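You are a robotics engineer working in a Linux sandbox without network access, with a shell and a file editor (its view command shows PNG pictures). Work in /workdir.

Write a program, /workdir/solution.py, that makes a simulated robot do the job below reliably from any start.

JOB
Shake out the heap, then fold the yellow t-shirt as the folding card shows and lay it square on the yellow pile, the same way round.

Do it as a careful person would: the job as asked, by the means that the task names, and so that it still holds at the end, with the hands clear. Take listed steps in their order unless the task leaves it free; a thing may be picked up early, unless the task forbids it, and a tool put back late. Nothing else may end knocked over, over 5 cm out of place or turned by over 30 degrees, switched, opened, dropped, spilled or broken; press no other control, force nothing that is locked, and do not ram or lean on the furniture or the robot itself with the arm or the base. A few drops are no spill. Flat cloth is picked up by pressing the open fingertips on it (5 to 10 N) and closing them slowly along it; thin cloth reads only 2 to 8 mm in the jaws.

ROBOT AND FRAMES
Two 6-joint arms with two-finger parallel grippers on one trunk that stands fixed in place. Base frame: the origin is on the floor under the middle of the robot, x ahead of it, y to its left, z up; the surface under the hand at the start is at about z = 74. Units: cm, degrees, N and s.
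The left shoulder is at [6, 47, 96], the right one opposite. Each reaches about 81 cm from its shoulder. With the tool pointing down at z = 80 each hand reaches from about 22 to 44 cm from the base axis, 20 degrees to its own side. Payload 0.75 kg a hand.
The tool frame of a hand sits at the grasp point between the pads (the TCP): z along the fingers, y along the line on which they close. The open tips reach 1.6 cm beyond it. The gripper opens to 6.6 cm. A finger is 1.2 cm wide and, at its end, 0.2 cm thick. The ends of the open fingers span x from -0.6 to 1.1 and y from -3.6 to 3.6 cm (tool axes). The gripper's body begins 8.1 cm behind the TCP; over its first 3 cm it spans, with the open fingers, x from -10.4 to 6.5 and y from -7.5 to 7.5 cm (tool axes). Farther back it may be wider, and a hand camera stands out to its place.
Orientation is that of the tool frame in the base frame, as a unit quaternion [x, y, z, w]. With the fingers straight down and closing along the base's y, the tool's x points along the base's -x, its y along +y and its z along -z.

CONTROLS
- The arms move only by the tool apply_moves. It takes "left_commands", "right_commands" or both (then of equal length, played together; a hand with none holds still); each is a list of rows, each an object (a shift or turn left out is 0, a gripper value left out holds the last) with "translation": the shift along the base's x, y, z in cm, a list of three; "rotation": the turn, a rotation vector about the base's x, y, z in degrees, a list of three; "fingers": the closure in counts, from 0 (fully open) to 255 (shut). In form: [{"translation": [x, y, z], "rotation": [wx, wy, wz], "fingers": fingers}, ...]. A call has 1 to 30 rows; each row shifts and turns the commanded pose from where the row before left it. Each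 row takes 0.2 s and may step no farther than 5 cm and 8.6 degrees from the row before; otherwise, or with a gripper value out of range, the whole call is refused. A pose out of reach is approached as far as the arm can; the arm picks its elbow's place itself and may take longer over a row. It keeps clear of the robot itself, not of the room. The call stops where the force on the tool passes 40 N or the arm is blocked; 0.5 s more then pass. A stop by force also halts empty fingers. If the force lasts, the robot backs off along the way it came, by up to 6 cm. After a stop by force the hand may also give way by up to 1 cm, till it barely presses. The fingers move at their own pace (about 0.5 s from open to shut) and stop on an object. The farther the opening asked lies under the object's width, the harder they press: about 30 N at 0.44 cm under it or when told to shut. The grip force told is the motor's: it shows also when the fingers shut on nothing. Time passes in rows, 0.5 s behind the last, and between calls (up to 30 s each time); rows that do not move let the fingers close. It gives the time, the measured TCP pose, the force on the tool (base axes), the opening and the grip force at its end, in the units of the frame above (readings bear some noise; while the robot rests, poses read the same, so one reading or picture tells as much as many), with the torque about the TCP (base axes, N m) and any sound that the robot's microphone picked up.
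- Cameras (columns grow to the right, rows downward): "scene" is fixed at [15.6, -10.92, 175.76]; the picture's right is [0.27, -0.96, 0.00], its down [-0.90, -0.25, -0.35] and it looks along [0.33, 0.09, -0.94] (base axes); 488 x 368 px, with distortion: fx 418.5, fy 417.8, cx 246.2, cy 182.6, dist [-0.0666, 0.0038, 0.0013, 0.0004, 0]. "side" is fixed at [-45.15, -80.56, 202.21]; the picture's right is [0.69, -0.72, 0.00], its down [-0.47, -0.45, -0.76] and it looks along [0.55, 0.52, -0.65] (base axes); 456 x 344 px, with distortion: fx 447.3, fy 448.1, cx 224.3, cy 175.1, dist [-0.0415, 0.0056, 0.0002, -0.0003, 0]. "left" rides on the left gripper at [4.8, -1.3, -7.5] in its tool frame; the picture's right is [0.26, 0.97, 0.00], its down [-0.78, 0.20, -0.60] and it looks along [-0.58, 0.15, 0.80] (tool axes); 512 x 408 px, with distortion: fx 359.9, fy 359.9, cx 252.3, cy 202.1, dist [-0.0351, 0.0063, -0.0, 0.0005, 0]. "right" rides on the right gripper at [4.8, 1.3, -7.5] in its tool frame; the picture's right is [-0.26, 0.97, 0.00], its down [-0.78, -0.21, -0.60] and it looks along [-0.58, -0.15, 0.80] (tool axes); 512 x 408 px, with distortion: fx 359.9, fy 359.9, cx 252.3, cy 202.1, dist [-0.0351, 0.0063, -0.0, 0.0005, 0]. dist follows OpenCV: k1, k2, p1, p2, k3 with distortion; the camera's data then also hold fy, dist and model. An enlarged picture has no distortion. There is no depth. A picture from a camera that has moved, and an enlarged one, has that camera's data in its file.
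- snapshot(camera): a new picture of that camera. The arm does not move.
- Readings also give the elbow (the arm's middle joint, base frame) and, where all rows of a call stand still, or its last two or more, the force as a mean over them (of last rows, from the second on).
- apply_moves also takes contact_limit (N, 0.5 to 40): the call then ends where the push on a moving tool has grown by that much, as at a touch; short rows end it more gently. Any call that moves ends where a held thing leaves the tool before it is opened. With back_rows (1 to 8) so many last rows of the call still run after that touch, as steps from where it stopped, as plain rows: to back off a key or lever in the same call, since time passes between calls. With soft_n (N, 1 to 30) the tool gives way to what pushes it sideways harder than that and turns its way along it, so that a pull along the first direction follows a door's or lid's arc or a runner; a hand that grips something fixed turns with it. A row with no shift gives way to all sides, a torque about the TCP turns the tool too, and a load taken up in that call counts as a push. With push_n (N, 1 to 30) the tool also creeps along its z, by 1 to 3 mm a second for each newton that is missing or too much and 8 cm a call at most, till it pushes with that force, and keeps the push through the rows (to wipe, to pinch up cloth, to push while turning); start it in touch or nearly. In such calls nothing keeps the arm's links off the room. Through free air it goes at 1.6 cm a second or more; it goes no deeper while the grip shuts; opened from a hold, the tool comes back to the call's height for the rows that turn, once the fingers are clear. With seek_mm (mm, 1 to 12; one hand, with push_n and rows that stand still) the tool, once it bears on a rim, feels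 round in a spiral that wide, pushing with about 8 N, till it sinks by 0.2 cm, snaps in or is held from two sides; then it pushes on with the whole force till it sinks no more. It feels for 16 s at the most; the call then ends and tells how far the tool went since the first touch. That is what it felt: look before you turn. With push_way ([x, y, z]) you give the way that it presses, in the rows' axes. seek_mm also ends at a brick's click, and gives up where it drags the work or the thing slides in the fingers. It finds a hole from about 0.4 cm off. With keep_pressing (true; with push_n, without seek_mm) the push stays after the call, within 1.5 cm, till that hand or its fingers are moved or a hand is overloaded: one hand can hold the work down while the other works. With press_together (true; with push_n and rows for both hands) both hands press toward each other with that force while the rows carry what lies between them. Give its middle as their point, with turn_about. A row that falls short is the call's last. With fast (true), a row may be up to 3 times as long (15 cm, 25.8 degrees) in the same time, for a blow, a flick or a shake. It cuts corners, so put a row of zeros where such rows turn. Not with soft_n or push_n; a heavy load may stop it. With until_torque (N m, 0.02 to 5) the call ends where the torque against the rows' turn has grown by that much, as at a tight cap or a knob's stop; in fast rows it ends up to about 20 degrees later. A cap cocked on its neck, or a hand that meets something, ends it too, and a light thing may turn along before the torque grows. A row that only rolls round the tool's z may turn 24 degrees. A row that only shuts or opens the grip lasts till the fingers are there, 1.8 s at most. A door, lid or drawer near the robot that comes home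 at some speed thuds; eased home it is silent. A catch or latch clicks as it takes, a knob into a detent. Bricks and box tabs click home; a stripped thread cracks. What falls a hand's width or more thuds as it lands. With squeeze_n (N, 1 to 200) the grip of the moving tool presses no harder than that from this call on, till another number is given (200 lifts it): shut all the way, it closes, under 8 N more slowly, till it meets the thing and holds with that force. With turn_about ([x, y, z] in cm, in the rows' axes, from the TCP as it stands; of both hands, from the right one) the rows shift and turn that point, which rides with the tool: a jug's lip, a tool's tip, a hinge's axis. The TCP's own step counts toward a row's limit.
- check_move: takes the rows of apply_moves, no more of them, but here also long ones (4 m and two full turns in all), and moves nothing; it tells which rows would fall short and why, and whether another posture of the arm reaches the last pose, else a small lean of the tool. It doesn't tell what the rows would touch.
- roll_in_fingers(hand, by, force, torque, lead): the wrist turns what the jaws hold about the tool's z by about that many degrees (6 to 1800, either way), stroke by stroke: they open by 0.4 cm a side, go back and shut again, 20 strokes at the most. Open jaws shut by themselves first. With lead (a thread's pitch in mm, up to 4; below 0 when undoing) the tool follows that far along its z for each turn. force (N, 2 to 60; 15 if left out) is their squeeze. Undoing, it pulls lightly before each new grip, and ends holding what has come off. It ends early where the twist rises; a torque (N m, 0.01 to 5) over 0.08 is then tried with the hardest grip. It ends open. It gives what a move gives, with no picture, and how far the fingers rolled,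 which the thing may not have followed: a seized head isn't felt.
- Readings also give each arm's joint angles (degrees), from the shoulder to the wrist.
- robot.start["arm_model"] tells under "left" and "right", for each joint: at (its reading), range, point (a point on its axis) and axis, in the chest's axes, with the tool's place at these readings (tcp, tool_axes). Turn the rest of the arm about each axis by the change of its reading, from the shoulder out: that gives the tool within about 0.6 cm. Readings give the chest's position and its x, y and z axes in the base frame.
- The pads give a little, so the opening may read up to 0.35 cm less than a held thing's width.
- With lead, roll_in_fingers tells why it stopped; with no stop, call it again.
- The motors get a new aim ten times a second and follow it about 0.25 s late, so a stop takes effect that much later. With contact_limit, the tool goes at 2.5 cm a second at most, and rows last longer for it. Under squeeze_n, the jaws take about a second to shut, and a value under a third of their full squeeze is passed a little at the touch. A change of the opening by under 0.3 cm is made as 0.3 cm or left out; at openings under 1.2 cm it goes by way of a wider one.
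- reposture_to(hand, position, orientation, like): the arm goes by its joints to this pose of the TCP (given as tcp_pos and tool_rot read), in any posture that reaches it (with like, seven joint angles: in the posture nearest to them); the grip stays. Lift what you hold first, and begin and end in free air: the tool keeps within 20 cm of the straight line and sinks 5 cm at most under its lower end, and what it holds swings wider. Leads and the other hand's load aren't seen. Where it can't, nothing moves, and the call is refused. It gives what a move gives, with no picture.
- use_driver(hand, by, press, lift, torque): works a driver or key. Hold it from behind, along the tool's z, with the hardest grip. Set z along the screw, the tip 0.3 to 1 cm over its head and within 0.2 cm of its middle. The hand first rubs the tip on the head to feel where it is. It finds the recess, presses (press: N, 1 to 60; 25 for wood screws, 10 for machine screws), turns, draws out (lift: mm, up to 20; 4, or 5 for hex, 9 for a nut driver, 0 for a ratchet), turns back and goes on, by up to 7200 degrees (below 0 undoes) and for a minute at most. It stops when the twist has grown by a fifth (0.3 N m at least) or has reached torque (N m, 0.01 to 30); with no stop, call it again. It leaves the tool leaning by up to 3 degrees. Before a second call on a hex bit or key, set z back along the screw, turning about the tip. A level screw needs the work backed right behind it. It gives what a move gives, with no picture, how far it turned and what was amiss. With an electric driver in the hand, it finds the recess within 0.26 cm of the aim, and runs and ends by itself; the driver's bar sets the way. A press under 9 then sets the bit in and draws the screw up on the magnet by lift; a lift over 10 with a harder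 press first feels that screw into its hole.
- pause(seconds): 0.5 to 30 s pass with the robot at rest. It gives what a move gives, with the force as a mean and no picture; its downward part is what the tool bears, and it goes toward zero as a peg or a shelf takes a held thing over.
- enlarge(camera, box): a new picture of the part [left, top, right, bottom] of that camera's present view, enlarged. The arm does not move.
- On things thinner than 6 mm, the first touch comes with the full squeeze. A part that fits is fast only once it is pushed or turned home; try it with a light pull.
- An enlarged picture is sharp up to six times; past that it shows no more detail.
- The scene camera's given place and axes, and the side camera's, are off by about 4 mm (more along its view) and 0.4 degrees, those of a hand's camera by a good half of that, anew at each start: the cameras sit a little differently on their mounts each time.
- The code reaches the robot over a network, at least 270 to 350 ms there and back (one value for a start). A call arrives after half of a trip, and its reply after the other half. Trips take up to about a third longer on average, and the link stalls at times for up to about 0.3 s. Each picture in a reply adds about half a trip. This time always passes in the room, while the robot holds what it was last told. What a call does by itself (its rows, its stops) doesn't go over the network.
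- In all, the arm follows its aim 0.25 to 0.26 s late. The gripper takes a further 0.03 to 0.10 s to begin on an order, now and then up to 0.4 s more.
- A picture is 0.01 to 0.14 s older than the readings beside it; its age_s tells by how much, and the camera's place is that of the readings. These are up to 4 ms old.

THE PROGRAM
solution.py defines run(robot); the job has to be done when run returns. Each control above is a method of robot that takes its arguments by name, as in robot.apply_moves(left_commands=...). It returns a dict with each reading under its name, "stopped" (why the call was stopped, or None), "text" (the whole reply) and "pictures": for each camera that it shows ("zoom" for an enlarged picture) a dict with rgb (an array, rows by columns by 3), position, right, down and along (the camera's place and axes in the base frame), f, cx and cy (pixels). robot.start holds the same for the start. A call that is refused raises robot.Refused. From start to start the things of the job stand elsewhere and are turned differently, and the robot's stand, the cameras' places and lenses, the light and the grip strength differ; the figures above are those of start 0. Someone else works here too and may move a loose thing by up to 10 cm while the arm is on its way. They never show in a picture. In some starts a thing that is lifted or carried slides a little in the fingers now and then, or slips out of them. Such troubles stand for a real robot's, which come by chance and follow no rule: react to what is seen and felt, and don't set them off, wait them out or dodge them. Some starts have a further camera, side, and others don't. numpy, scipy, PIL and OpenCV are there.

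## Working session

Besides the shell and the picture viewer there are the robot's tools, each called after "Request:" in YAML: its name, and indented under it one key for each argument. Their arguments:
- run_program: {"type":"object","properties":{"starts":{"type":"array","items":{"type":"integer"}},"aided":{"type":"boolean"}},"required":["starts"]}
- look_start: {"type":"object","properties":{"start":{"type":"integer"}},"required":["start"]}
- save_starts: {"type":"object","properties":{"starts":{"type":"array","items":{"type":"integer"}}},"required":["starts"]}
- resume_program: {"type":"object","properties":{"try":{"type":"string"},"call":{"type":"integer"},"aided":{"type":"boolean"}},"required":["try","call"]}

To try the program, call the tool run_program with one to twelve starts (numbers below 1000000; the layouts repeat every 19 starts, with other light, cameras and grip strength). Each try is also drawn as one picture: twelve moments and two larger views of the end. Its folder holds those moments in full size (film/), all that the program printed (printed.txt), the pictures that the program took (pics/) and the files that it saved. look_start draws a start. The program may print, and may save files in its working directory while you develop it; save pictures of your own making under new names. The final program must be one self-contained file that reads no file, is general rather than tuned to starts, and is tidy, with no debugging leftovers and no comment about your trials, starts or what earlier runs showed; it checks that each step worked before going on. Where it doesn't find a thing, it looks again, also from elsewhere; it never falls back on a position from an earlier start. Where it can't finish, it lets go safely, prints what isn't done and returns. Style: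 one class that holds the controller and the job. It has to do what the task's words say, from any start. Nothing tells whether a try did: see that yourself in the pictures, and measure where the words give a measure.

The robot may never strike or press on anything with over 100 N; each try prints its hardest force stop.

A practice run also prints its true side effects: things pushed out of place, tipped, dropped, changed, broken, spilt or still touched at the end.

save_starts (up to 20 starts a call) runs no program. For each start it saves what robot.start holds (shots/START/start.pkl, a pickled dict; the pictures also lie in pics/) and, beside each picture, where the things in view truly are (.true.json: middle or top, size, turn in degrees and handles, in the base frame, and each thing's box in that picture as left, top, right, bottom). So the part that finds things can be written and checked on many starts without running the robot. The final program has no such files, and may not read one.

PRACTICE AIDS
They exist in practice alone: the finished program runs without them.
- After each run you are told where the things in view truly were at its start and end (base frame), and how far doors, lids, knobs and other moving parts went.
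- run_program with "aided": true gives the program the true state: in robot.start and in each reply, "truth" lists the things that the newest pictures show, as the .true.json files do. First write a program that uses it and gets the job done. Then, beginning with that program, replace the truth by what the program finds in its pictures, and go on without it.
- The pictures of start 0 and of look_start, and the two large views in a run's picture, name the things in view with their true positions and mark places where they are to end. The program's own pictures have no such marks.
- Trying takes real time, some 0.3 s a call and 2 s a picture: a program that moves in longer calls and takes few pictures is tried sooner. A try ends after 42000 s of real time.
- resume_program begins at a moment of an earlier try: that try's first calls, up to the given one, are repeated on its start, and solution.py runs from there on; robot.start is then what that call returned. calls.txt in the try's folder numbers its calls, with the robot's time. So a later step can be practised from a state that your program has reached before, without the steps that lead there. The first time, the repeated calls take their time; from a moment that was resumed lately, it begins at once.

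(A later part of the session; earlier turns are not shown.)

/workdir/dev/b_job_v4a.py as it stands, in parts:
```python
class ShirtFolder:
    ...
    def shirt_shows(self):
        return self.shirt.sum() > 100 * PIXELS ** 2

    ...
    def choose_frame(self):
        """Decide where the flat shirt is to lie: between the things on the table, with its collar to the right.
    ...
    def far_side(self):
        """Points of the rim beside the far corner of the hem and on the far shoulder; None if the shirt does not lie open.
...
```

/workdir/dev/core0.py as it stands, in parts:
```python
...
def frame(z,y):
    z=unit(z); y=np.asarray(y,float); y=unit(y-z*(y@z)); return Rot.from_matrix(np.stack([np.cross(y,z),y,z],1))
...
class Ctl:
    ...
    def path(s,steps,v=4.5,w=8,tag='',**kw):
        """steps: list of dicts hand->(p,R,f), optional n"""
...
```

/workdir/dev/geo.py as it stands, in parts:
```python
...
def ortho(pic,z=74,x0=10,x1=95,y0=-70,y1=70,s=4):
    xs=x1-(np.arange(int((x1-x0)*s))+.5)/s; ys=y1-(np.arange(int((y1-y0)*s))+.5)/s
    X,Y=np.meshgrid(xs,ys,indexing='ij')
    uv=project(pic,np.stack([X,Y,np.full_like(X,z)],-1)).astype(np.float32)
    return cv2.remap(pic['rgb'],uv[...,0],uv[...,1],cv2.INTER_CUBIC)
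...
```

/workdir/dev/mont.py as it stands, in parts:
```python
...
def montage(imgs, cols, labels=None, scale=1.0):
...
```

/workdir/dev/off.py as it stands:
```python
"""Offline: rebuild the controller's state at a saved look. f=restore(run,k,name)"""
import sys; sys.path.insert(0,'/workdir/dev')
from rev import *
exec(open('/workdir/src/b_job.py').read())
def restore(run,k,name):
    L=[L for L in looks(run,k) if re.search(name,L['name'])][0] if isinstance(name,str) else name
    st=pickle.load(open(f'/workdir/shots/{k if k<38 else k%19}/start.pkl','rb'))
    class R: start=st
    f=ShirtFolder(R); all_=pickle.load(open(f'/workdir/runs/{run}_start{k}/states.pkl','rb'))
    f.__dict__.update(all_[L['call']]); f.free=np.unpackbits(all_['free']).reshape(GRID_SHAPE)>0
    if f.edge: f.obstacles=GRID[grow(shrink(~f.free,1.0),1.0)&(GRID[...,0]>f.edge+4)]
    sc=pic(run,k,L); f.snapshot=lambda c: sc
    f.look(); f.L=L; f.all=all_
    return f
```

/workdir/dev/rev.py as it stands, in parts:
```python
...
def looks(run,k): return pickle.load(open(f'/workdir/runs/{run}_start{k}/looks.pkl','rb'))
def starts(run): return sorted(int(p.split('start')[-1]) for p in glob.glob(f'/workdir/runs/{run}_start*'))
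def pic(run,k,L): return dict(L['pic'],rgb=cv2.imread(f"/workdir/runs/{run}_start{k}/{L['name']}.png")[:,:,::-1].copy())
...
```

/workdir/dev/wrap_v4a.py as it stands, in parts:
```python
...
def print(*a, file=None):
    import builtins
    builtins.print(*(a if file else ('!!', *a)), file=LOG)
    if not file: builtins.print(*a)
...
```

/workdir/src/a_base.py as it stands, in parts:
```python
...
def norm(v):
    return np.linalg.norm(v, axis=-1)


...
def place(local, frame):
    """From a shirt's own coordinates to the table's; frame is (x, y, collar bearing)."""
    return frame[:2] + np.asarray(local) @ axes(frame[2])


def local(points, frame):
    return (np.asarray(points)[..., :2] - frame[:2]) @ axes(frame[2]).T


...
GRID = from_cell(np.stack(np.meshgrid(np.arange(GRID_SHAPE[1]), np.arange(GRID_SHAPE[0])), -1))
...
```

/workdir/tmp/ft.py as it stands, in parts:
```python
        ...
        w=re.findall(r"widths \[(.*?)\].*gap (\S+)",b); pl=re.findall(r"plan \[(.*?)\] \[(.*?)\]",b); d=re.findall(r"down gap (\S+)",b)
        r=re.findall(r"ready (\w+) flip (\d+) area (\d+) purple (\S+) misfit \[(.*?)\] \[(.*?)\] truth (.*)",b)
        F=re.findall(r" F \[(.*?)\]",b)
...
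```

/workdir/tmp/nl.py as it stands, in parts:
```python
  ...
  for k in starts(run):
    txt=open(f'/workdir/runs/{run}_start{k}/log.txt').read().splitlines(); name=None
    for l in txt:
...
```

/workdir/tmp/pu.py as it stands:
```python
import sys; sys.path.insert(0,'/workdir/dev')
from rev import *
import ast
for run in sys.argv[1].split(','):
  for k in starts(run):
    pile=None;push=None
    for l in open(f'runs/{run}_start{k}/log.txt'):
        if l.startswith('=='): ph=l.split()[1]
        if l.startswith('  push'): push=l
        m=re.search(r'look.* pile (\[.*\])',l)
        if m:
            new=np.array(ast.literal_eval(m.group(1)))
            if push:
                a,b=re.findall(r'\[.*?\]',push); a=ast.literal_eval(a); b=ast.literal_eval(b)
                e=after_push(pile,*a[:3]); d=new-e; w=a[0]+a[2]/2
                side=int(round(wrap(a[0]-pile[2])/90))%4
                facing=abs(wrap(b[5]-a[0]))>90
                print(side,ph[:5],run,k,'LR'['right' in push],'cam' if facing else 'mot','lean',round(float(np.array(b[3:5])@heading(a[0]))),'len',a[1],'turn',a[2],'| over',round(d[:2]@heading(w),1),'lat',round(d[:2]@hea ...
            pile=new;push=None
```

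View /workdir/tmp/a.png

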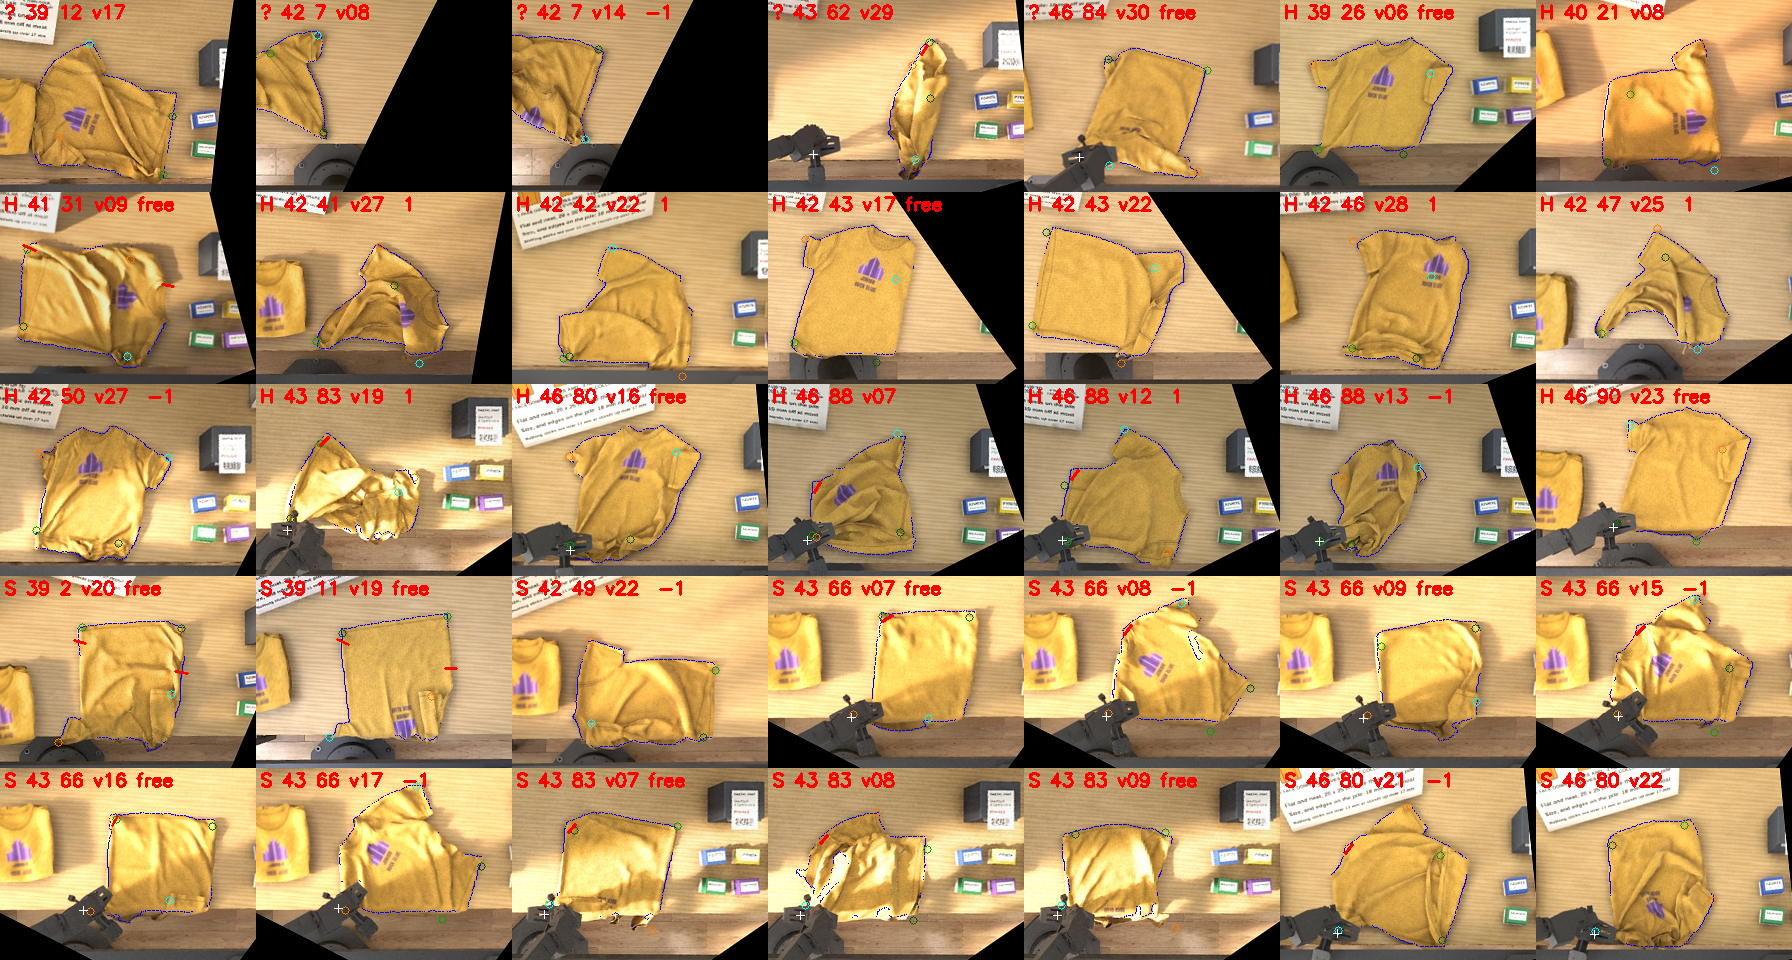

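```bash
cd /workdir; cat > tmp/l7.py <<'E'
import sys; sys.path.insert(0,'/workdir/dev')
from off import *
out=[]
for run in sys.argv[1].split(','):
  for k in starts(run):
    for L in looks(run,k):
        if 'spread_out' not in L['name'] or not L['T']: continue
        try: self=restore(run,k,L)
        except Exception as e: continue
        if not self.shirt_shows() or self.far_side(): continue
        T=np.array(L['T']['own_corners']); p=L['held'].get('left',np.r_[place((-12.5,-33),self.frame),0])
        d=norm(T[:,:2]-p[:2]); cls='H' if d.argmin()<2 else 'S'
        x,y=GRID[self.shirt].T; w=[round(float(np.ptp(y[abs(x-x.max()+b)<.3]))) for b in (3,6,9,12,15,18,22)]
        out.append(f"{cls} {run[1:]} {k} {L['name'][:3]} area {self.shirt.sum()//25} far {x.max():.0f} {w}")
print('\n'.join(sorted(out)))
E
python tmp/l7.py 039,040,041,042,043,046; cat tmp/tw2.py | head -30; python tmp/tw2.py | tail -70
```

```text
H 39 26 v06 area 1134 far 63 [21, 31, 44, 43, 40, 35, 33]
H 40 21 v08 area 1068 far 63 [8, 11, 10, 29, 33, 34, 35]
H 41 31 v09 area 1444 far 60 [39, 42, 44, 45, 46, 45, 45]
H 42 41 v27 area 802 far 59 [8, 15, 19, 20, 25, 29, 35]
H 42 42 v22 area 1118 far 58 [14, 20, 26, 24, 27, 31, 41]
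H 42 43 v17 area 1251 far 65 [20, 34, 35, 35, 31, 31, 32]
H 42 43 v22 area 1347 far 64 [16, 25, 44, 45, 45, 44, 42]
H 42 46 v28 area 1248 far 63 [30, 33, 33, 32, 30, 30, 31]
H 42 47 v25 area 756 far 63 [9, 15, 19, 20, 26, 30, 35]
H 42 50 v27 area 1312 far 62 [22, 28, 38, 40, 38, 35, 32]
H 43 83 v19 area 851 far 60 [7, 12, 17, 33, 39, 41, 41]
H 46 80 v16 area 1204 far 62 [24, 35, 41, 38, 36, 33, 31]
H 46 88 v07 area 844 far 59 [11, 15, 18, 21, 28, 30, 31]
H 46 88 v12 area 1086 far 61 [10, 16, 17, 31, 35, 35, 37]
H 46 88 v13 area 683 far 57 [14, 22, 26, 29, 26, 23, 20]
H 46 90 v23 area 1232 far 68 [22, 33, 38, 38, 34, 34, 34]
S 39 11 v19 area 1200 far 63 [24, 34, 34, 34, 34, 34, 34]
S 39 12 v17 area 1323 far 62 [10, 15, 18, 27, 39, 43, 43]
S 39 2 v20 area 1195 far 61 [33, 33, 33, 32, 32, 32, 31]
S 42 49 v22 area 1164 far 55 [11, 34, 42, 43, 43, 43, 43]
S 42 7 v08 area 569 far 65 [13, 18, 20, 20, 22, 24, 26]
S 42 7 v14 area 794 far 64 [26, 31, 30, 30, 29, 29, 25]
S 43 62 v29 area 479 far 63 [7, 9, 11, 13, 15, 14, 15]
S 43 66 v07 area 1067 far 64 [30, 30, 31, 32, 31, 31, 31]
S 43 66 v08 area 1090 far 68 [10, 20, 23, 25, 30, 33, 37]
S 43 66 v09 area 1007 far 62 [29, 33, 33, 33, 32, 31, 30]
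S 43 66 v15 area 1144 far 69 [9, 14, 22, 22, 29, 38, 43]
S 43 66 v16 area 1006 far 61 [33, 33, 33, 33, 33, 33, 32]
S 43 66 v17 area 1190 far 70 [12, 18, 23, 24, 28, 33, 44]
S 43 83 v07 area 1029 far 61 [28, 35, 35, 34, 34, 33, 32]
S 43 83 v08 area 972 far 61 [13, 18, 34, 36, 36, 37, 37]
S 43 83 v09 area 857 far 58 [31, 34, 33, 31, 30, 28, 28]
S 46 80 v21 area 1269 far 64 [9, 15, 18, 29, 35, 39, 42]
S 46 80 v22 area 1080 far 59 [23, 28, 29, 29, 29, 30, 30]
S 46 84 v30 area 1033 far 60 [19, 31, 31, 30, 31, 31, 31]
import sys,re,glob,ast,numpy as np
rows=[]
for run in('040','041','042','043'):
  for p in sorted(glob.glob(f'/workdir/runs/{run}_start*')):
    w=None; prev=None
    for l in open(p+'/log.txt'):
        if l.startswith('== spread'): prev=None
        if l.startswith('  widths'):
            v=ast.literal_eval(re.search(r'\[.*?\]',l).group(0))
            if len(v)==2: w=v
            elif w: w[0 if 'left' in l else 1]=v[0]
            gap=float(l.split()[-1])
        if l.startswith('  ready') and 'truth' in l:
            T=np.array(ast.literal_eval(l.split('truth')[1].strip())); far=T[:2,0].max(); n=int(l.split()[3])
            rows.append((w[0],w[1],gap,n,prev,far,l.split()[1],p[-11:])); prev=far
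for r in sorted(rows,key=lambda r:r[0]):
    if r[4] is None or r[4]>13: print(*r)
0.23 0.21 40.2 1 None 16.0 True 041_start34
0.23 0.3 39.4 3 14.4 14.8 True 042_start47
0.23 0.26 40.3 2 15.7 14.4 True 042_start56
0.24 0.2 40.1 2 17.0 15.4 True 040_start24
0.24 0.24 38.7 4 13.4 12.6 False 040_start35
0.24 0.27 37.0 2 13.9 11.3 False 041_start19
0.24 0.24 39.2 1 None 15.5 True 041_start37
0.24 0.38 41.2 2 15.5 14.6 False 041_start37
0.24 0.28 40.4 4 14.9 14.9 True 041_start37
0.24 0.48 39.0 2 16.0 15.3 True 042_start49
0.24 0.29 40.1 2 15.8 14.8 True 042_start50
0.24 0.24 37.9 1 None 15.5 True 043_start63
0.24 0.26 40.8 2 15.5 14.2 True 043_start63
0.24 0.4 39.2 2 15.1 14.4 True 043_start64
0.25 0.43 40.2 3 14.4 15.6 False 040_start22
0.25 0.18 38.7 1 None 16.0 True 041_start29
0.25 0.31 40.5 2 15.4 15.1 True 041_start33
0.26 0.18 40.2 3 14.2 15.4 True 042_start55
0.27 0.27 39.9 2 17.2 15.6 True 043_start57
0.28 0.21 39.9 1 None 17.2 True 043_start57
0.29 0.2 35.2 1 None 12.3 False 041_start31
0.3 0.39 39.5 1 None 16.7 False 041_start26
0.3 0.27 39.2 2 15.5 14.4 True 042_start47
0.31 0.34 34.9 1 None 13.9 False 041_start19
0.31 0.25 40.5 2 15.3 14.2 True 042_start46
0.32 0.23 41.8 3 15.6 14.9 False 040_start26
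0.32 0.23 41.5 4 14.9 14.7 False 040_start26
0.32 0.25 40.3 6 14.4 13.1 False 040_start26
0.32 0.24 40.4 1 None 16.0 True 040_start35
0.32 0.25 40.9 2 16.0 15.4 True 041_start34
0.32 0.24 38.9 1 None 13.5 False 042_start42
0.33 0.41 39.3 1 None 16.7 True 043_start58
0.34 0.48 39.9 1 None 17.0 False 040_start24
0.34 0.24 38.3 2 13.1 13.1 False 041_start24
0.34 0.27 36.8 3 13.1 12.3 False 041_start24
0.34 0.25 40.8 2 16.5 15.0 True 043_start62
0.34 0.24 38.0 1 None 15.1 True 043_start64
0.35 0.23 42.0 2 16.5 15.6 False 040_start26
0.35 0.23 42.1 5 14.7 14.4 False 040_start26
0.35 0.28 38.6 1 None 16.6 False 040_start27
0.35 0.51 39.3 1 None 16.3 True 041_start23
0.35 0.24 40.7 3 14.6 14.9 True 041_start37
0.35 0.29 40.4 2 16.2 15.7 True 042_start43
0.35 0.27 38.3 2 13.9 12.1 False 042_start54
0.35 0.43 35.8 1 None 17.1 False 043_start68
0.36 0.34 40.1 2 16.3 14.6 True 043_start72
0.37 0.27 43.9 1 None 15.6 False 041_start24
0.37 0.37 42.9 1 None 13.1 False 041_start24
0.37 0.18 36.4 1 None 16.9 True 042_start55
0.37 0.24 35.4 1 None 9.9 False 043_start71
0.38 0.24 41.2 1 None 16.0 True 042_start49
0.38 0.27 39.3 1 None 13.9 False 042_start54
0.39 0.25 36.6 1 None 11.6 False 040_start31
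0.4 0.2 38.8 1 None 15.5 True 041_start21
0.4 0.25 38.3 1 None 16.5 True 043_start62
0.41 0.33 41.0 2 16.9 14.2 False 042_start55
0.42 0.27 39.3 4 14.8 13.7 True 042_start47
0.44 0.24 39.6 3 15.4 15.6 True 040_start24
0.45 0.25 40.5 2 16.0 14.5 True 041_start29
0.46 0.3 40.5 3 15.6 16.3 True 040_start28
0.46 0.28 41.4 2 16.7 16.4 True 041_start26
0.46 0.27 35.9 1 None 15.5 False 042_start47
0.46 0.42 35.4 2 15.0 14.3 False 043_start67
0.49 0.24 40.5 2 17.4 15.6 False 040_start28
0.5 0.62 35.7 1 None 15.9 False 040_start31
0.53 0.22 40.0 1 None 15.8 True 042_start50
0.53 0.26 39.1 1 None 15.7 True 042_start56
0.53 0.27 33.1 1 None 16.3 True 043_start72
0.54 0.37 38.0 1 None 15.0 False 043_start67
0.57 0.24 39.3 1 None 17.4 True 040_start28
```

```bash
cd /workdir; cat > tmp/l8.py <<'E'
import sys; sys.path.insert(0,'/workdir/dev')
from off import *
out=[]
for run in sys.argv[1].split(','):
  for k in starts(run):
    txt=open(f'/workdir/runs/{run}_start{k}/log.txt').read()
    for L in looks(run,k):
        if 'spread_out' not in L['name'] or not L['T']: continue
        self=restore(run,k,L)
        T=local(L['T']['own_corners'],self.frame)
        if not((T[:2,1]<-15).all() and (T[2:,1]>-17).all()) or k%19==7: continue
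        c=np.array(L['T']['own_corners'])[T[:2,0].argmax()]; fr=self.frame.copy(); y,far=self.choose_frame()
        rest=txt[txt.index(L['name']):].split('== shake_out')[0]; res=''.join('+' if r=='True' else '-' for r in re.findall(r'ready (\w+)',rest))
        o,cc=ortho(pic(run,k,L),(66,26,fr[1]+42,fr[1]+2),4.2); cv2.circle(o,tuple(cc(c).tolist()),3,(0,120,0),1)
        out.append((min(61,far-3)-fr[0],o,f"{k} {min(61,far-3)-fr[0]:.0f} {res[:4]}"))
out.sort(key=lambda o:o[0])
cv2.imwrite('/workdir/tmp/a.png',montage([o[1] for o in out],11,[o[2] for o in out],1)); print(len(out))
E
python tmp/l8.py 042,043,046
```

```text
45
```

View /workdir/tmp/a.png

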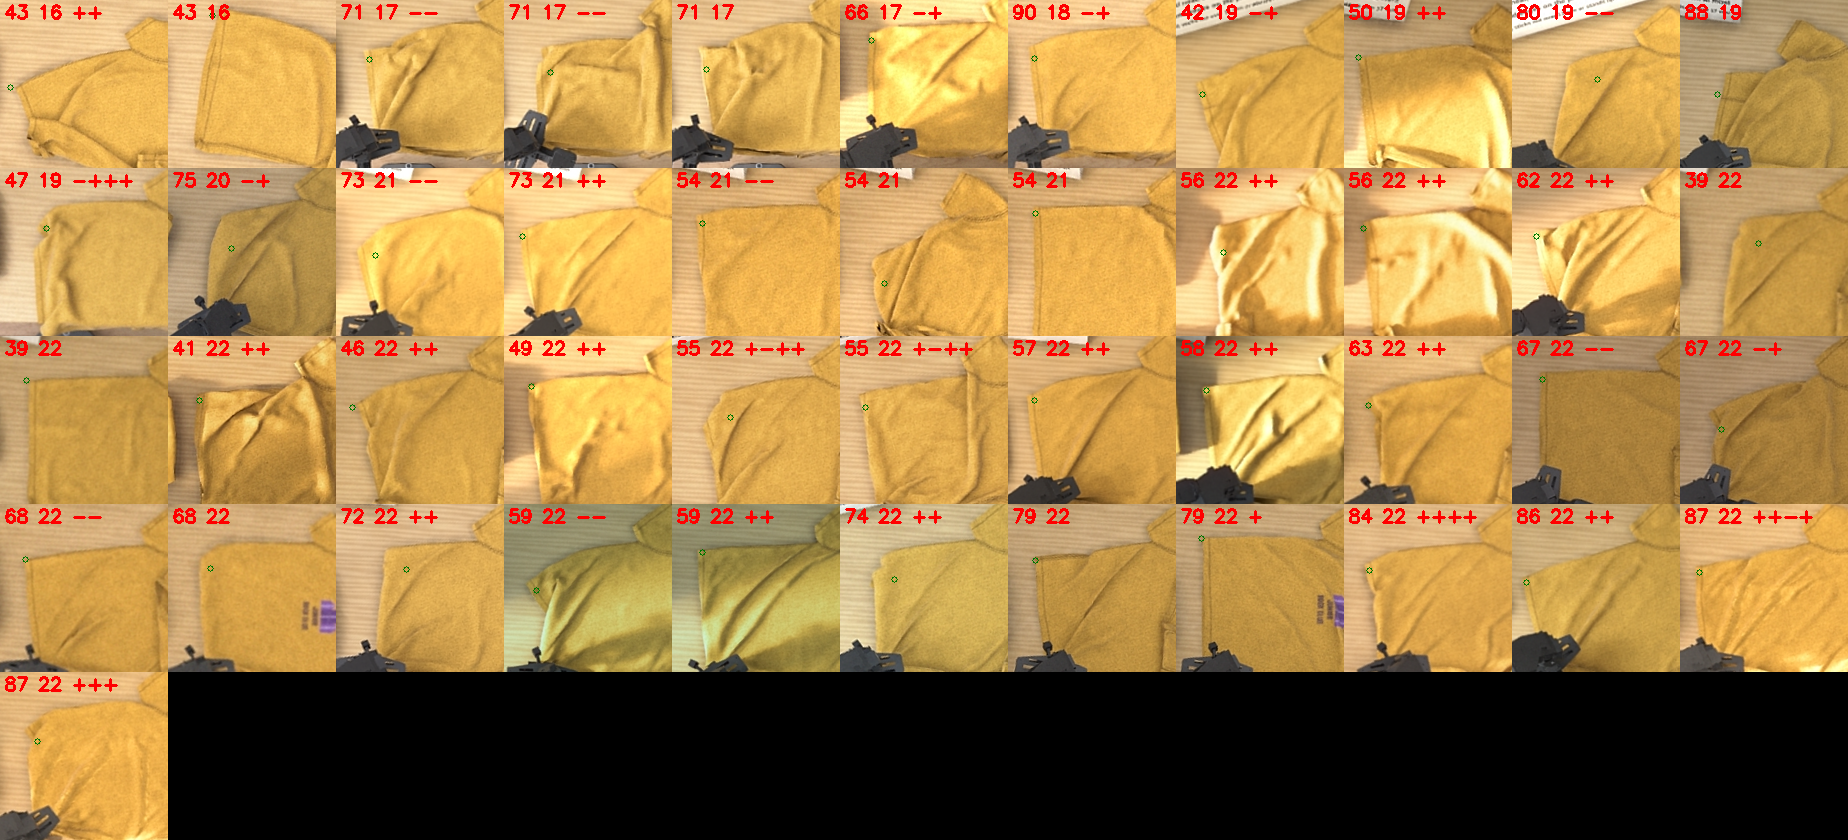

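```bash
cd /workdir; sed -n '/== fetch_pile/,$p' runs/046_start86/log.txt | grep -E "push|look|^==|^##|^!!" | sed -E 's/ T \[.*top/ top/' | cut -c1-200; grep -m1 look runs/046_start86/log.txt | sed -E 's/ T \[.*top/ top/'; cat tmp/ps.py; python tmp/pu.py 046
```

```text
== fetch_pile call 123 wall 3139 t 252.5
  push [294.0, 11.0, -28.0, 24.0] left [45.7, 45.9, 75.1, 4.9, -11.0, 114.0]
  look v16_fetch_pile 127 top 78.4 pile [48.9, 19.9, -1.5]
  push [178.5, 6.5, 0.0, 24.0] left [64.7, 19.5, 75.1, 24.0, -0.6, -1.5]
  look v17_fetch_pile 131 top 78.4 pile [41.5, 19.0, 4.5]
== stack call 131 wall 3185 t 272.1
[133] stack 13r push wall 3273 t 280.0  left joints allow a turn about the tool's z of: [110.0, -140.0] | right joints allow a turn about the tool's z of: [180.0, -160.0]
  look v18_stack 147 top 83.2 pile [41.5, 19.0, 4.5]
  look v19_stack 148 top 83.2 pile [41.5, 19.0, 4.5]
  look v20_smooth 154 top 83.1 pile [41.4, 18.8, 0.5]
  look v21_smooth 162 top 82.6 pile [41.7, 19.1, -1.5]
  look v22_smooth 165 top 82.6 pile [41.7, 19.1, -1.5]
  look v23_smooth 166 top 82.6 pile [41.7, 19.1, -1.5]
== return_pile call 166 wall 4054 t 332.2
  push [-1.5, 6.5, 0.0, 0.0] left [25.9, 19.5, 75.1, 4.0, -0.1, -181.5]
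  look v24_return_pile 170 top 82.6 pile [48.2, 19.2, 0.0]
  push [90.0, 11.0, -4.0, 0.0] left [47.4, 6.5, 75.1, -0.0, -0.0, -90.0]
  look v25_return_pile 174 top 82.5 pile [48.1, 30.4, -3.5]
## DONE wall 4321 pile off 5.1
  look v26_smooth 177 top 82.5 pile [48.1, 30.4, -3.5]
  look v27_smooth 187 top 82.5 pile [48.1, 30.4, -3.5]
  look v28_smooth 197 top 83.6 pile [48.1, 30.4, -3.5]
== end call 197 wall 4835 t 407.6
  look v01_survey 2 top 84.3 pile [46.0, 31.0, 24.0]
"""Offline: fetch and return the pile with noisy pushes, for each layout."""
import sys; sys.path.insert(0,'/workdir/dev')
from off import *
import time
by={}
for run in('040','041','042','043'):
    for k in starts(run):
        if os.path.exists(f'runs/{run}_start{k}/looks.pkl') and looks(run,k) and looks(run,k)[0]['name'].endswith('survey'): by[k%19]=(run,k)
rng=np.random.default_rng(1); N=int(sys.argv[1])
for lay in [int(a) for a in sys.argv[2:]] or sorted(by):
    run,k=by[lay]; LL=looks(run,k); f=restore(run,k,[L for L in LL if 'loose' in L['name']][0]); home=f.pile.copy()
    f.move=lambda *a,**k:None; f.park=lambda *a:None
    def look():
        d=f.pile-f.pile_was[-1]; n=norm(d[:2]); f.pile=f.pile+np.r_[rng.normal(0,.7,2),rng.normal(0,2.5+.2*n)-.15*d[2]]; cnt[0]+=1
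    f.look=look; f.shirt=(abs(GRID-(40,1))<(10,12.5)).all(-1); out=[]; t=time.process_time()
    for i in range(N):
        f.pile=home.copy(); f.pile_was=[]; cnt=[0]
        f.make_room(); ym=rng.uniform(8.5,12); f.shirt=(abs(GRID-(40,ym-12.5))<(10,12.5)).all(-1)
        try: f.fetch_pile(); ok=''
        except RuntimeError: ok=f"X{np.round(f.pile).tolist()},{ym:.1f} "
        n=cnt[0]; at_=f.pile.copy()
        f.return_pile()
        e=f.pile-home; out.append(f"{ok}{n}+{cnt[0]-n}:{norm(e[:2]):.1f}/{e[2]:.0f}"+(f' {np.round(at_).tolist()}' if norm(e[:2])>4.3 else ''))
    print(lay,np.round(home).tolist(),' '.join(out),f'cpu {(time.process_time()-t)/N:.1f}',flush=True)
2 fetch 046 59 L cam lean -20 len 14.0 turn -20.0 | over 0.5 lat 1.4 dturn 7.5 start x 67.1
3 fetch 046 59 L cam lean 12 len 2.0 turn 0.0 | over -0.8 lat 0.1 dturn 1.5 start x 35.6
0 retur 046 59 L cam lean 4 len 14.0 turn 12.0 | over 0.9 lat 0.8 dturn 4.5 start x 22.2
1 make_ 046 66 L cam lean -20 len 6.5 turn 0.0 | over 1.0 lat 1.4 dturn 4.5 start x 52.8
2 fetch 046 66 L cam lean -20 len 8.0 turn -16.0 | over 0.6 lat 1.1 dturn 8.5 start x 65.0
3 fetch 046 66 L cam lean 12 len 3.5 turn 0.0 | over -0.6 lat -0.2 dturn -1.0 start x 39.1
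1 retur 046 66 L cam lean 12 len 2.0 turn 4.0 | over 0.0 lat 0.0 dturn 0.0 start x 44.0
0 retur 046 66 L cam lean 4 len 8.0 turn 12.0 | over 0.6 lat -1.2 dturn -12.5 start x 25.1
1 retur 046 66 L cam lean 4 len 2.0 turn 0.0 | over 0.3 lat -0.5 dturn -4.0 start x 49.1
3 retur 046 66 L cam lean 12 len 6.5 turn 12.0 | over -0.3 lat -0.6 dturn -2.5 start x 47.5
3 fetch 046 73 L cam lean 12 len 12.5 turn -8.0 | over -0.3 lat 0.1 dturn -1.0 start x 43.8
1 retur 046 73 L cam lean 0 len 12.5 turn 8.0 | over 0.1 lat 0.5 dturn 1.0 start x 46.5
3 fetch 046 74 L cam lean 12 len 12.5 turn 12.0 | over -1.2 lat 0.6 dturn -0.5 start x 38.7
1 retur 046 74 L cam lean 12 len 11.0 turn -8.0 | over 0.0 lat -0.0 dturn 0.0 start x 36.7
3 fetch 046 75 L cam lean 12 len 12.5 turn 16.0 | over -0.2 lat -0.0 dturn 0.0 start x 50.5
2 fetch 046 75 L cam lean -8 len 3.5 turn 4.0 | over -1.4 lat 0.3 dturn 0.5 start x 60.8
1 retur 046 75 L cam lean 12 len 12.5 turn -32.0 | over 0.6 lat -0.3 dturn 3.0 start x 37.9
1 make_ 046 79 L cam lean 12 len 2.0 turn 0.0 | over -0.1 lat 0.2 dturn 1.5 start x 41.9
3 fetch 046 79 L cam lean 12 len 3.5 turn -4.0 | over -0.6 lat 0.1 dturn 2.5 start x 41.1
3 fetch 046 84 L cam lean 12 len 12.5 turn -16.0 | over -0.2 lat 0.7 dturn 3.0 start x 43.8
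2 fetch 046 84 L cam lean -12 len 5.0 turn 0.0 | over -0.7 lat 0.8 dturn 5.5 start x 62.3
0 retur 046 84 L cam lean 4 len 5.0 turn 0.0 | over 0.4 lat 0.9 dturn 7.5 start x 26.5
1 retur 046 84 L cam lean 0 len 12.5 turn -8.0 | over 0.5 lat 1.7 dturn 8.5 start x 49.0
3 fetch 046 86 L cam lean 12 len 11.0 turn -28.0 | over 0.5 lat 0.9 dturn 2.5 start x 45.7
2 fetch 046 86 L cam lean -24 len 6.5 turn 0.0 | over 0.9 lat 1.1 dturn 6.0 start x 64.7
0 retur 046 86 L cam lean 4 len 6.5 turn 0.0 | over -0.0 lat 0.3 dturn 1.5 start x 25.9
1 retur 046 86 L cam lean 0 len 11.0 turn -4.0 | over 0.2 lat 0.5 dturn 0.5 start x 47.4
1 make_ 046 87 L cam lean 4 len 3.5 turn 0.0 | over 0.5 lat 0.7 dturn 3.5 start x 47.1
1 make_ 046 90 L cam lean -4 len 5.0 turn 0.0 | over 1.6 lat 1.2 dturn 4.5 start x 48.7
3 fetch 046 90 L cam lean 12 len 6.5 turn -12.0 | over -0.3 lat -0.1 dturn -1.5 start x 46.3
2 fetch 046 90 L cam lean -12 len 3.5 turn 0.0 | over 0.5 lat -0.1 dturn 1.0 start x 61.3
```

```bash
cd /workdir; grep -n -B8 -A12 "stopped in row 11" runs/046_start79/log.txt | head -32| cut -c1-330; for s in 84 79 74 86; do echo; echo $s; sed -n '/== stack/,/at laid\|slipped/p' runs/046_start$s/log.txt | sed -E 's/left joints allow.*//; s/ q \[.*//' | head -30| cut -c1-200; done
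```

```text
96-     l [19.6, 61.6, 104.0, 0.4, -1.2, 46.9] err [-0.4, -0.4, 0.0] F [-2.1, -1.6, -1.7] w 6.58 q [-45, -29, 0, 118, -1, 93, 2]
97-  look v09_make_room 97 T [[21.5, 3.0, 71.1], [52.2, 5.6, 74.6], [66.1, -30.1, 74.1], [21.8, -24.8, 64.4]] neck [42.7, -26.3, 74.6] open 0.72 top 77.7 pile [40.2, 24.7, 7.0]
98-== lay_face_down call 97 wall 1638 t 167.9
99-== turn_over call 97 wall 1638 t 167.9
100-  pinch {'left': [51.4, 2.8, 74.0, 14.2, -4.3, 2.8], 'right': [55.5, -34.6, 74.0, 0.2, 5.0, -1.9]} [4.0, 3.6]
101-[98] turn_over 10r wall 1645 t 172.7  left joints allow a turn about the tool's z of: [220.0, -120.0] | right joints allow a turn about the tool's z of: [160.0, -180.0]
102-     l [51.1, 5.2, 76.3, 14.1, -4.9, 2.3] err [-0.1, 0.4, 0.2] F [1.0, -0.8, 0.5] w 3.97 q [46, 58, 0, 51, -9, 60, 52]
103-     r [55.2, -36.8, 76.5, 0.7, 5.1, -2.3] err [-0.2, -0.4, 0.4] F [0.4, -0.1, 1.1] w 3.52 q [12, 42, 0, 80, 3, 55, 12]
104:[99] turn_over 13r push wall 1699 t 175.7 stopped in row 11 (left hand): the force on the tool passed its limit at 40 N (the readings are from after the stop); the commanded pose is now the measured one 
105-     l [51.5, 4.3, 74.2, 16.1, -6.2, 3.4] err [0.0, 2.5, 0.1] F [2.4, -1.8, 1.6] w 2.02 q [46, 60, 0, 51, -10, 55, 54]
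106-     r [55.4, -36.1, 74.0, 0.1, 5.2, -2.9] err [-0.3, -2.4, 0.1] F [2.4, 1.9, 4.3] w 1.3 q [13, 46, 0, 79, 4, 54, 13]
107:!! EXPECT a move was stopped (stopped in row 11 (left hand): the force on the tool passed its limit at 40 N (the readings are from after the stop); the commanded pose is now the measured one)
108:!! A step went wrong: a move was stopped (stopped in row 11 (left hand): the force on the tool passed its limit at 40 N (the readings are from after the stop); the commanded pose is now the measured one).
109-[100] start 6r wall 1757 t 178.0  right joints allow a turn about the tool's z of: [160.0, -180.0] | stops so far: 1, the hardest at 40 N
110-     r [54.9, -37.2, 82.2, -1.8, 4.7, -2.9] err [-0.5, -0.6, -1.3] F [-1.1, 0.0, -1.4] w 3.2 q [12, 38, 0, 76, 3, 66, 13]
111-[101] start 6r wall 1801 t 180.1  right joints allow a turn about the tool's z of: [170.0, -180.0] | stops so far: 1, the hardest at 40 N
112-     r [20.4, -66.3, 104.5, -0.7, 0.7, -54.0] err [0.4, -0.3, 0.5] F [-1.6, -0.7, -0.6] w 3.2 q [-49, -22, 0, 112, -3, 90, 5]
113-[102] start 6r wall 1841 t 182.6  left joints allow a turn about the tool's z of: [220.0, -120.0] | stops so far: 1, the hardest at 40 N
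114-     l [50.0, 5.8, 82.0, 14.6, -4.2, 3.9] err [0.1, 0.9, -1.4] F [-0.2, 1.1, -0.6] w 3.18 q [46, 50, 0, 56, -10, 64, 54]
115-[103] start 7r wall 1843 t 185.0  left joints allow a turn about the tool's z of: [180.0, -170.0] | stops so far: 1, the hardest at 40 N
116-     l [20.2, 61.2, 104.6, 0.2, -0.4, 47.2] err [0.2, -0.7, 0.6] F [-1.6, -0.3, -0.9] w 3.18 q [-42, -28, 0, 117, -1, 94, 5]
117-[104] start 6r wall 1846 t 187.1  left joints allow a turn about the tool's z of: [180.0, -170.0] | stops so far: 1, the hardest at 40 N
118-     l [20.5, 61.7, 114.4, 0.0, -0.6, 47.3] err [0.5, -0.3, 0.9] F [-1.3, -0.6, -1.7] w 3.18 q [-42, -24, 0, 94, -1, 112, 5]
119-[105] start 2r wall 1848 t 188.4  left joints allow a turn about the tool's z of: [180.0, -170.0] | stops so far: 1, the hardest at 40 N
120-     l [20.8, 61.9, 105.3, 0.0, -0.5, 46.9] err [0.8, -0.1, 1.3] F [0.1, 1.5, 0.3] w 3.18 q [-42, -27, 0, 114, -1, 95, 5]

84
== stack call 155 wall 4336 t 346.3
  ends [-9.7, 12.4] sides [-8.1, 11.9]
  pinch {'left': [33.1, -7.2, 74.0, 20.0, -3.7, -48.4], 'right': [46.2, -7.8, 74.0, -5.9, 6.8, 41.3]} [6.4, 6.4]
[156] stack 11r wall 4349 t 350.6  
     l [30.6, -8.4, 77.5, 21.3, -6.5, -48.8] err [-0.1, 0.7, -0.3] F [-0.4, 1.1, 1.5] w 6.56
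     r [47.9, -11.0, 77.6, -6.7, 7.4, 40.6] err [-0.3, -0.9, -0.2] F [1.0, 0.2, 1.7] w 6.4
[157] stack 13r push wall 4539 t 354.7  
     l [33.0, -7.7, 75.4, 20.9, -6.3, -49.7] err [-0.8, -0.4, 0.5] F [-2.9, 1.7, 10.0] w 0.84
     r [46.6, -7.7, 74.9, -6.1, 8.2, 40.1] err [0.6, -1.4, 0.2] F [0.5, -2.8, 12.4] w 0.86
  widths [0.84, 0.86] {'left': [-0.1, -0.5], 'right': [0.4, 0.1]} gap 13.6
  ends [-9.7, 12.4] sides [-8.1, 11.9]
[158] stack 28r wall 4714 t 361.9 stopped in row 28 (left hand): the held thing left the tool; the commanded pose is now the measured one 
     l [29.9, 27.3, 96.8, 7.4, -62.1, -81.9] err [-0.2, 0.2, -0.5] F [1.3, -0.2, 0.2] w 0.0
     r [32.3, 8.4, 95.0, -5.9, 40.4, -82.4] err [-0.1, -0.9, -2.3] F [-0.5, -0.4, -0.7] w 0.76
!! EXPECT the shirt slipped from the fingers

79
== stack call 209 wall 6032 t 430.1
  ends [-11.2, 13.4] sides [-9.2, 10.5]
  pinch {'left': [35.1, -8.5, 74.0, 21.1, -5.9, -50.4], 'right': [47.5, -9.6, 74.0, -5.7, 7.0, 39.0]} [6.4, 6.4]
[210] stack 11r wall 6049 t 435.4  
     l [32.0, -9.4, 77.6, 22.3, -8.3, -50.9] err [-0.5, 1.2, -0.2] F [0.0, 2.2, 1.2] w 6.6
     r [49.0, -12.1, 77.7, -5.5, 7.1, 38.6] err [-0.5, -0.0, -0.1] F [0.2, 0.7, 0.2] w 6.4
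[211] stack 13r push wall 6181 t 438.9  
     l [34.9, -9.5, 74.9, 23.3, -10.6, -51.2] err [-1.3, -0.3, 0.3] F [-2.9, 0.1, 11.3] w 0.62
     r [47.7, -9.4, 74.2, -4.8, 7.4, 38.2] err [0.2, -0.4, -0.4] F [-0.9, -3.4, 11.8] w 0.72
  widths [0.62, 0.72] {'left': [-0.2, -1.0], 'right': [0.2, 0.2]} gap 12.8
  ends [-11.2, 13.4] sides [-9.2, 10.5]
[212] stack 29r wall 6434 t 445.8  
     l [26.4, 29.0, 99.6, 4.4, -64.0, -84.4] err [-1.2, 0.1, -0.4] F [-2.1, -4.6, -0.7] w 0.26
     r [28.2, 12.3, 98.1, -5.9, 40.9, -83.9] err [-1.1, 0.6, -1.9] F [2.5, 8.7, 1.6] w 0.64
  at hang {'left': [8.5, -13.5, 99.6], 'right': [-8.3, -13.3, 98.1]} [0.26, 0.64]
[215] stack 4r wall 6525 t 448.7  
     l [26.8, 29.1, 98.5, 4.5, -63.8, -85.2] err [-0.8, 0.2, 0.0] F [1.1, -4.4, 0.1] w 0.26
     r [28.2, 12.1, 96.8, -5.6, 41.0, -84.4] err [-1.0, 0.4, -1.7] F [1.9, 9.0, -0.2] w 0.62
[216] stack 1r wall 6557 t 449.7  
     l [27.4, 29.1, 97.5, 4.9, -63.9, -84.8] err [-0.9, 0.3, 0.0] F [-0.2, -5.2, 1.4] w 0.26
     r [28.6, 12.0, 97.9, -5.7, 41.4, -84.0] err [-1.6, 0.4, -1.3] F [-2.1, 0.8, -1.5] w 0.62
[217] stack 5r wall 6622 t 451.6  
     l [36.1, 29.8, 91.0, 4.8, -64.1, -59.7] err [-1.3, 0.1, -0.5] F [-1.4, -4.4, 0.9] w 0.26
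     r [37.6, 13.0, 91.6, -4.6, 43.9, -102.6] err [-2.1, 0.4, -1.2] F [-3.5, -0.3, -0.9] w 0.62
[218] stack 5r wall 6701 t 453.5  
     l [45.2, 30.4, 82.2, 5.0, -63.9, -34.8] err [-1.4, -0.1, -0.4] F [-3.0, -2.6, 1.0] w 0.26
     r [46.4, 14.5, 82.2, 6.4, 62.0, -107.8] err [-2.5, 0.9, -1.1] F [-1.8, 1.3, -0.6] w 0.62
  at laid {'left': [8.2, 5.5, 82.2], 'right': [-7.8, 5.1, 82.2]} [0.26, 0.62]

74
== stack call 129 wall 3274 t 263.2
  ends [-12.3, 12.9] sides [-9.8, 10.3]
  pinch {'left': [32.7, -9.6, 74.0, 17.9, -10.9, -48.7], 'right': [44.6, -10.1, 74.0, -6.2, 6.5, 43.7]} [6.4, 6.4]
[130] stack 11r wall 3285 t 267.4  
     l [30.4, -10.1, 77.3, 18.2, -12.0, -49.5] err [0.1, 1.5, -0.5] F [-1.7, 3.6, 0.8] w 6.59
     r [46.3, -12.7, 77.5, -7.4, 6.8, 43.6] err [-0.4, -0.2, -0.3] F [-0.1, 0.0, 0.6] w 6.34
[131] stack 13r push wall 3390 t 271.4  
     l [33.0, -10.7, 74.9, 19.5, -14.7, -49.9] err [-0.3, -0.1, -0.0] F [-3.1, 1.3, 11.6] w 0.83
     r [45.1, -10.2, 75.0, -6.4, 7.8, 43.0] err [0.8, -0.8, 0.2] F [2.2, -2.2, 14.1] w 0.83
  widths [0.83, 0.83] {'left': [0.3, -1.1], 'right': [0.5, -0.0]} gap 12.1
  ends [-12.3, 12.9] sides [-9.8, 10.3]
[132] stack 30r wall 3550 t 278.4  
     l [25.0, 32.6, 100.1, -0.8, -66.6, -89.3] err [-0.1, 0.5, -0.8] F [-1.2, -5.2, -1.0] w 0.77
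     r [24.9, 14.9, 98.7, -0.5, 43.7, -89.8] err [-0.3, -0.3, -2.2] F [1.9, 7.5, 0.6] w 0.74
  at hang {'left': [8.6, -12.7, 100.1], 'right': [-9.0, -13.0, 98.7]} [0.77, 0.74]
[135] stack 4r wall 3660 t 280.9  
     l [25.2, 32.7, 99.0, -1.0, -66.5, -90.5] err [0.1, 0.7, -0.4] F [0.1, -3.8, 0.3] w 0.77
     r [25.0, 15.1, 98.3, 0.1, 44.7, -90.0] err [-0.3, -0.2, -1.1] F [-0.3, 4.1, 0.5] w 0.74
[136] stack 1r wall 3698 t 282.0  
     l [25.4, 32.8, 98.4, -0.8, -66.4, -90.3] err [0.3, 0.7, -0.4] F [0.0, -2.0, 0.3] w 0.77
     r [24.9, 15.0, 98.3, -0.2, 44.5, -89.9] err [-0.6, -0.2, -1.2] F [-1.4, 1.6, -0.9] w 0.74
[137] stack 5r wall 3764 t 283.8  
     l [33.9, 33.1, 91.9, -0.4, -66.8, -64.8] err [-0.3, 0.9, -0.7] F [-1.9, -2.6, 0.4] w 0.77
     r [34.1, 15.2, 92.3, -1.0, 43.9, -99.6] err [-1.1, -0.1, -1.1] F [-3.0, -1.1, -0.2] w 0.74
[138] stack 5r wall 3856 t 285.7  
     l [44.1, 32.8, 82.1, -0.1, -66.6, -39.5] err [-0.1, 0.6, -0.6] F [-1.8, -3.0, 1.2] w 0.77
     r [43.7, 15.7, 82.2, 5.8, 56.3, -105.7] err [-1.5, 0.3, -1.1] F [-2.4, 0.6, 1.9] w 0.74
  at laid {'left': [8.7, 6.4, 82.1], 'right': [-8.4, 5.8, 82.2]} [0.77, 0.74]

86
== stack call 131 wall 3185 t 272.1
  ends [-11.5, 11.8] sides [-8.9, 12.3]
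  pinch {'left': [33.3, -8.2, 74.0, 22.2, -7.9, -51.7], 'right': [47.2, -9.0, 74.0, -6.1, 6.6, 42.7]} [6.4, 6.4]
[132] stack 11r wall 3193 t 276.5  
     l [30.4, -9.5, 77.0, 21.1, -7.6, -52.3] err [-0.4, 0.6, -0.8] F [-1.0, 3.9, -0.2] w 6.59
     r [49.2, -11.9, 77.8, -6.3, 6.8, 42.3] err [-0.1, -0.6, -0.0] F [0.5, 0.4, 1.0] w 6.41
[133] stack 13r push wall 3273 t 280.0  
     l [32.9, -9.5, 75.4, 22.1, -10.6, -53.5] err [-1.6, -1.3, 0.1] F [-2.3, -2.9, 12.5] w 0.65
     r [47.7, -8.9, 74.7, -5.2, 7.9, 41.6] err [1.2, -1.1, 0.1] F [2.5, -1.9, 14.2] w 0.83
  widths [0.65, 0.83] {'left': [-0.4, -1.3], 'right': [0.5, 0.2]} gap 14.8
  ends [-11.5, 11.8] sides [-8.9, 12.3]
[134] stack 30r wall 3448 t 287.1  
     l [28.4, 26.8, 98.5, 2.9, -68.2, -85.6] err [-0.7, -0.3, -0.5] F [-1.7, -2.6, -1.8] w 0.5
     r [30.2, 8.4, 97.1, -5.2, 43.5, -85.2] err [-0.4, -0.0, -1.9] F [2.6, 5.6, -0.3] w 0.68
  at hang {'left': [8.8, -12.4, 98.5], 'right': [-9.7, -12.1, 97.1]} [0.5, 0.68]
[137] stack 4r wall 3501 t 289.8  
     l [28.6, 26.9, 97.3, 3.0, -68.3, -86.5] err [-0.5, -0.2, -0.2] F [0.3, -3.2, 0.6] w 0.5
     r [30.2, 8.4, 96.8, -4.4, 44.4, -85.4] err [-0.4, -0.1, -0.7] F [0.5, 4.2, 1.0] w 0.68
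[138] stack 1r wall 3521 t 290.9  
     l [28.9, 26.9, 96.2, 2.5, -68.4, -86.5] err [-0.8, -0.2, -0.5] F [-1.6, -3.4, 0.8] w 0.5
     r [30.3, 8.4, 96.7, -4.4, 44.5, -85.1] err [-0.7, -0.1, -0.5] F [-0.8, 2.5, 0.0] w 0.68
[139] stack 5r wall 3576 t 292.7  
     l [37.4, 27.5, 90.7, 2.6, -68.8, -62.0] err [-1.0, -0.3, -0.5] F [-1.9, -2.2, 0.4] w 0.5
     r [38.6, 9.0, 90.1, -5.5, 44.1, -104.5] err [-1.2, -0.1, -1.1] F [-2.8, -0.3, -0.2] w 0.68
[140] stack 5r wall 3670 t 294.6  
     l [45.8, 27.9, 82.2, 3.8, -68.8, -36.5] err [-1.3, -0.5, -0.4] F [-0.9, -1.9, 1.4] w 0.5
     r [47.3, 9.8, 82.3, -1.0, 50.2, -110.4] err [-1.5, 0.1, -0.9] F [-2.9, 1.4, -0.1] w 0.68
  at laid {'left': [8.6, 4.9, 82.2], 'right': [-9.6, 5.0, 82.3]} [0.5, 0.68]
```

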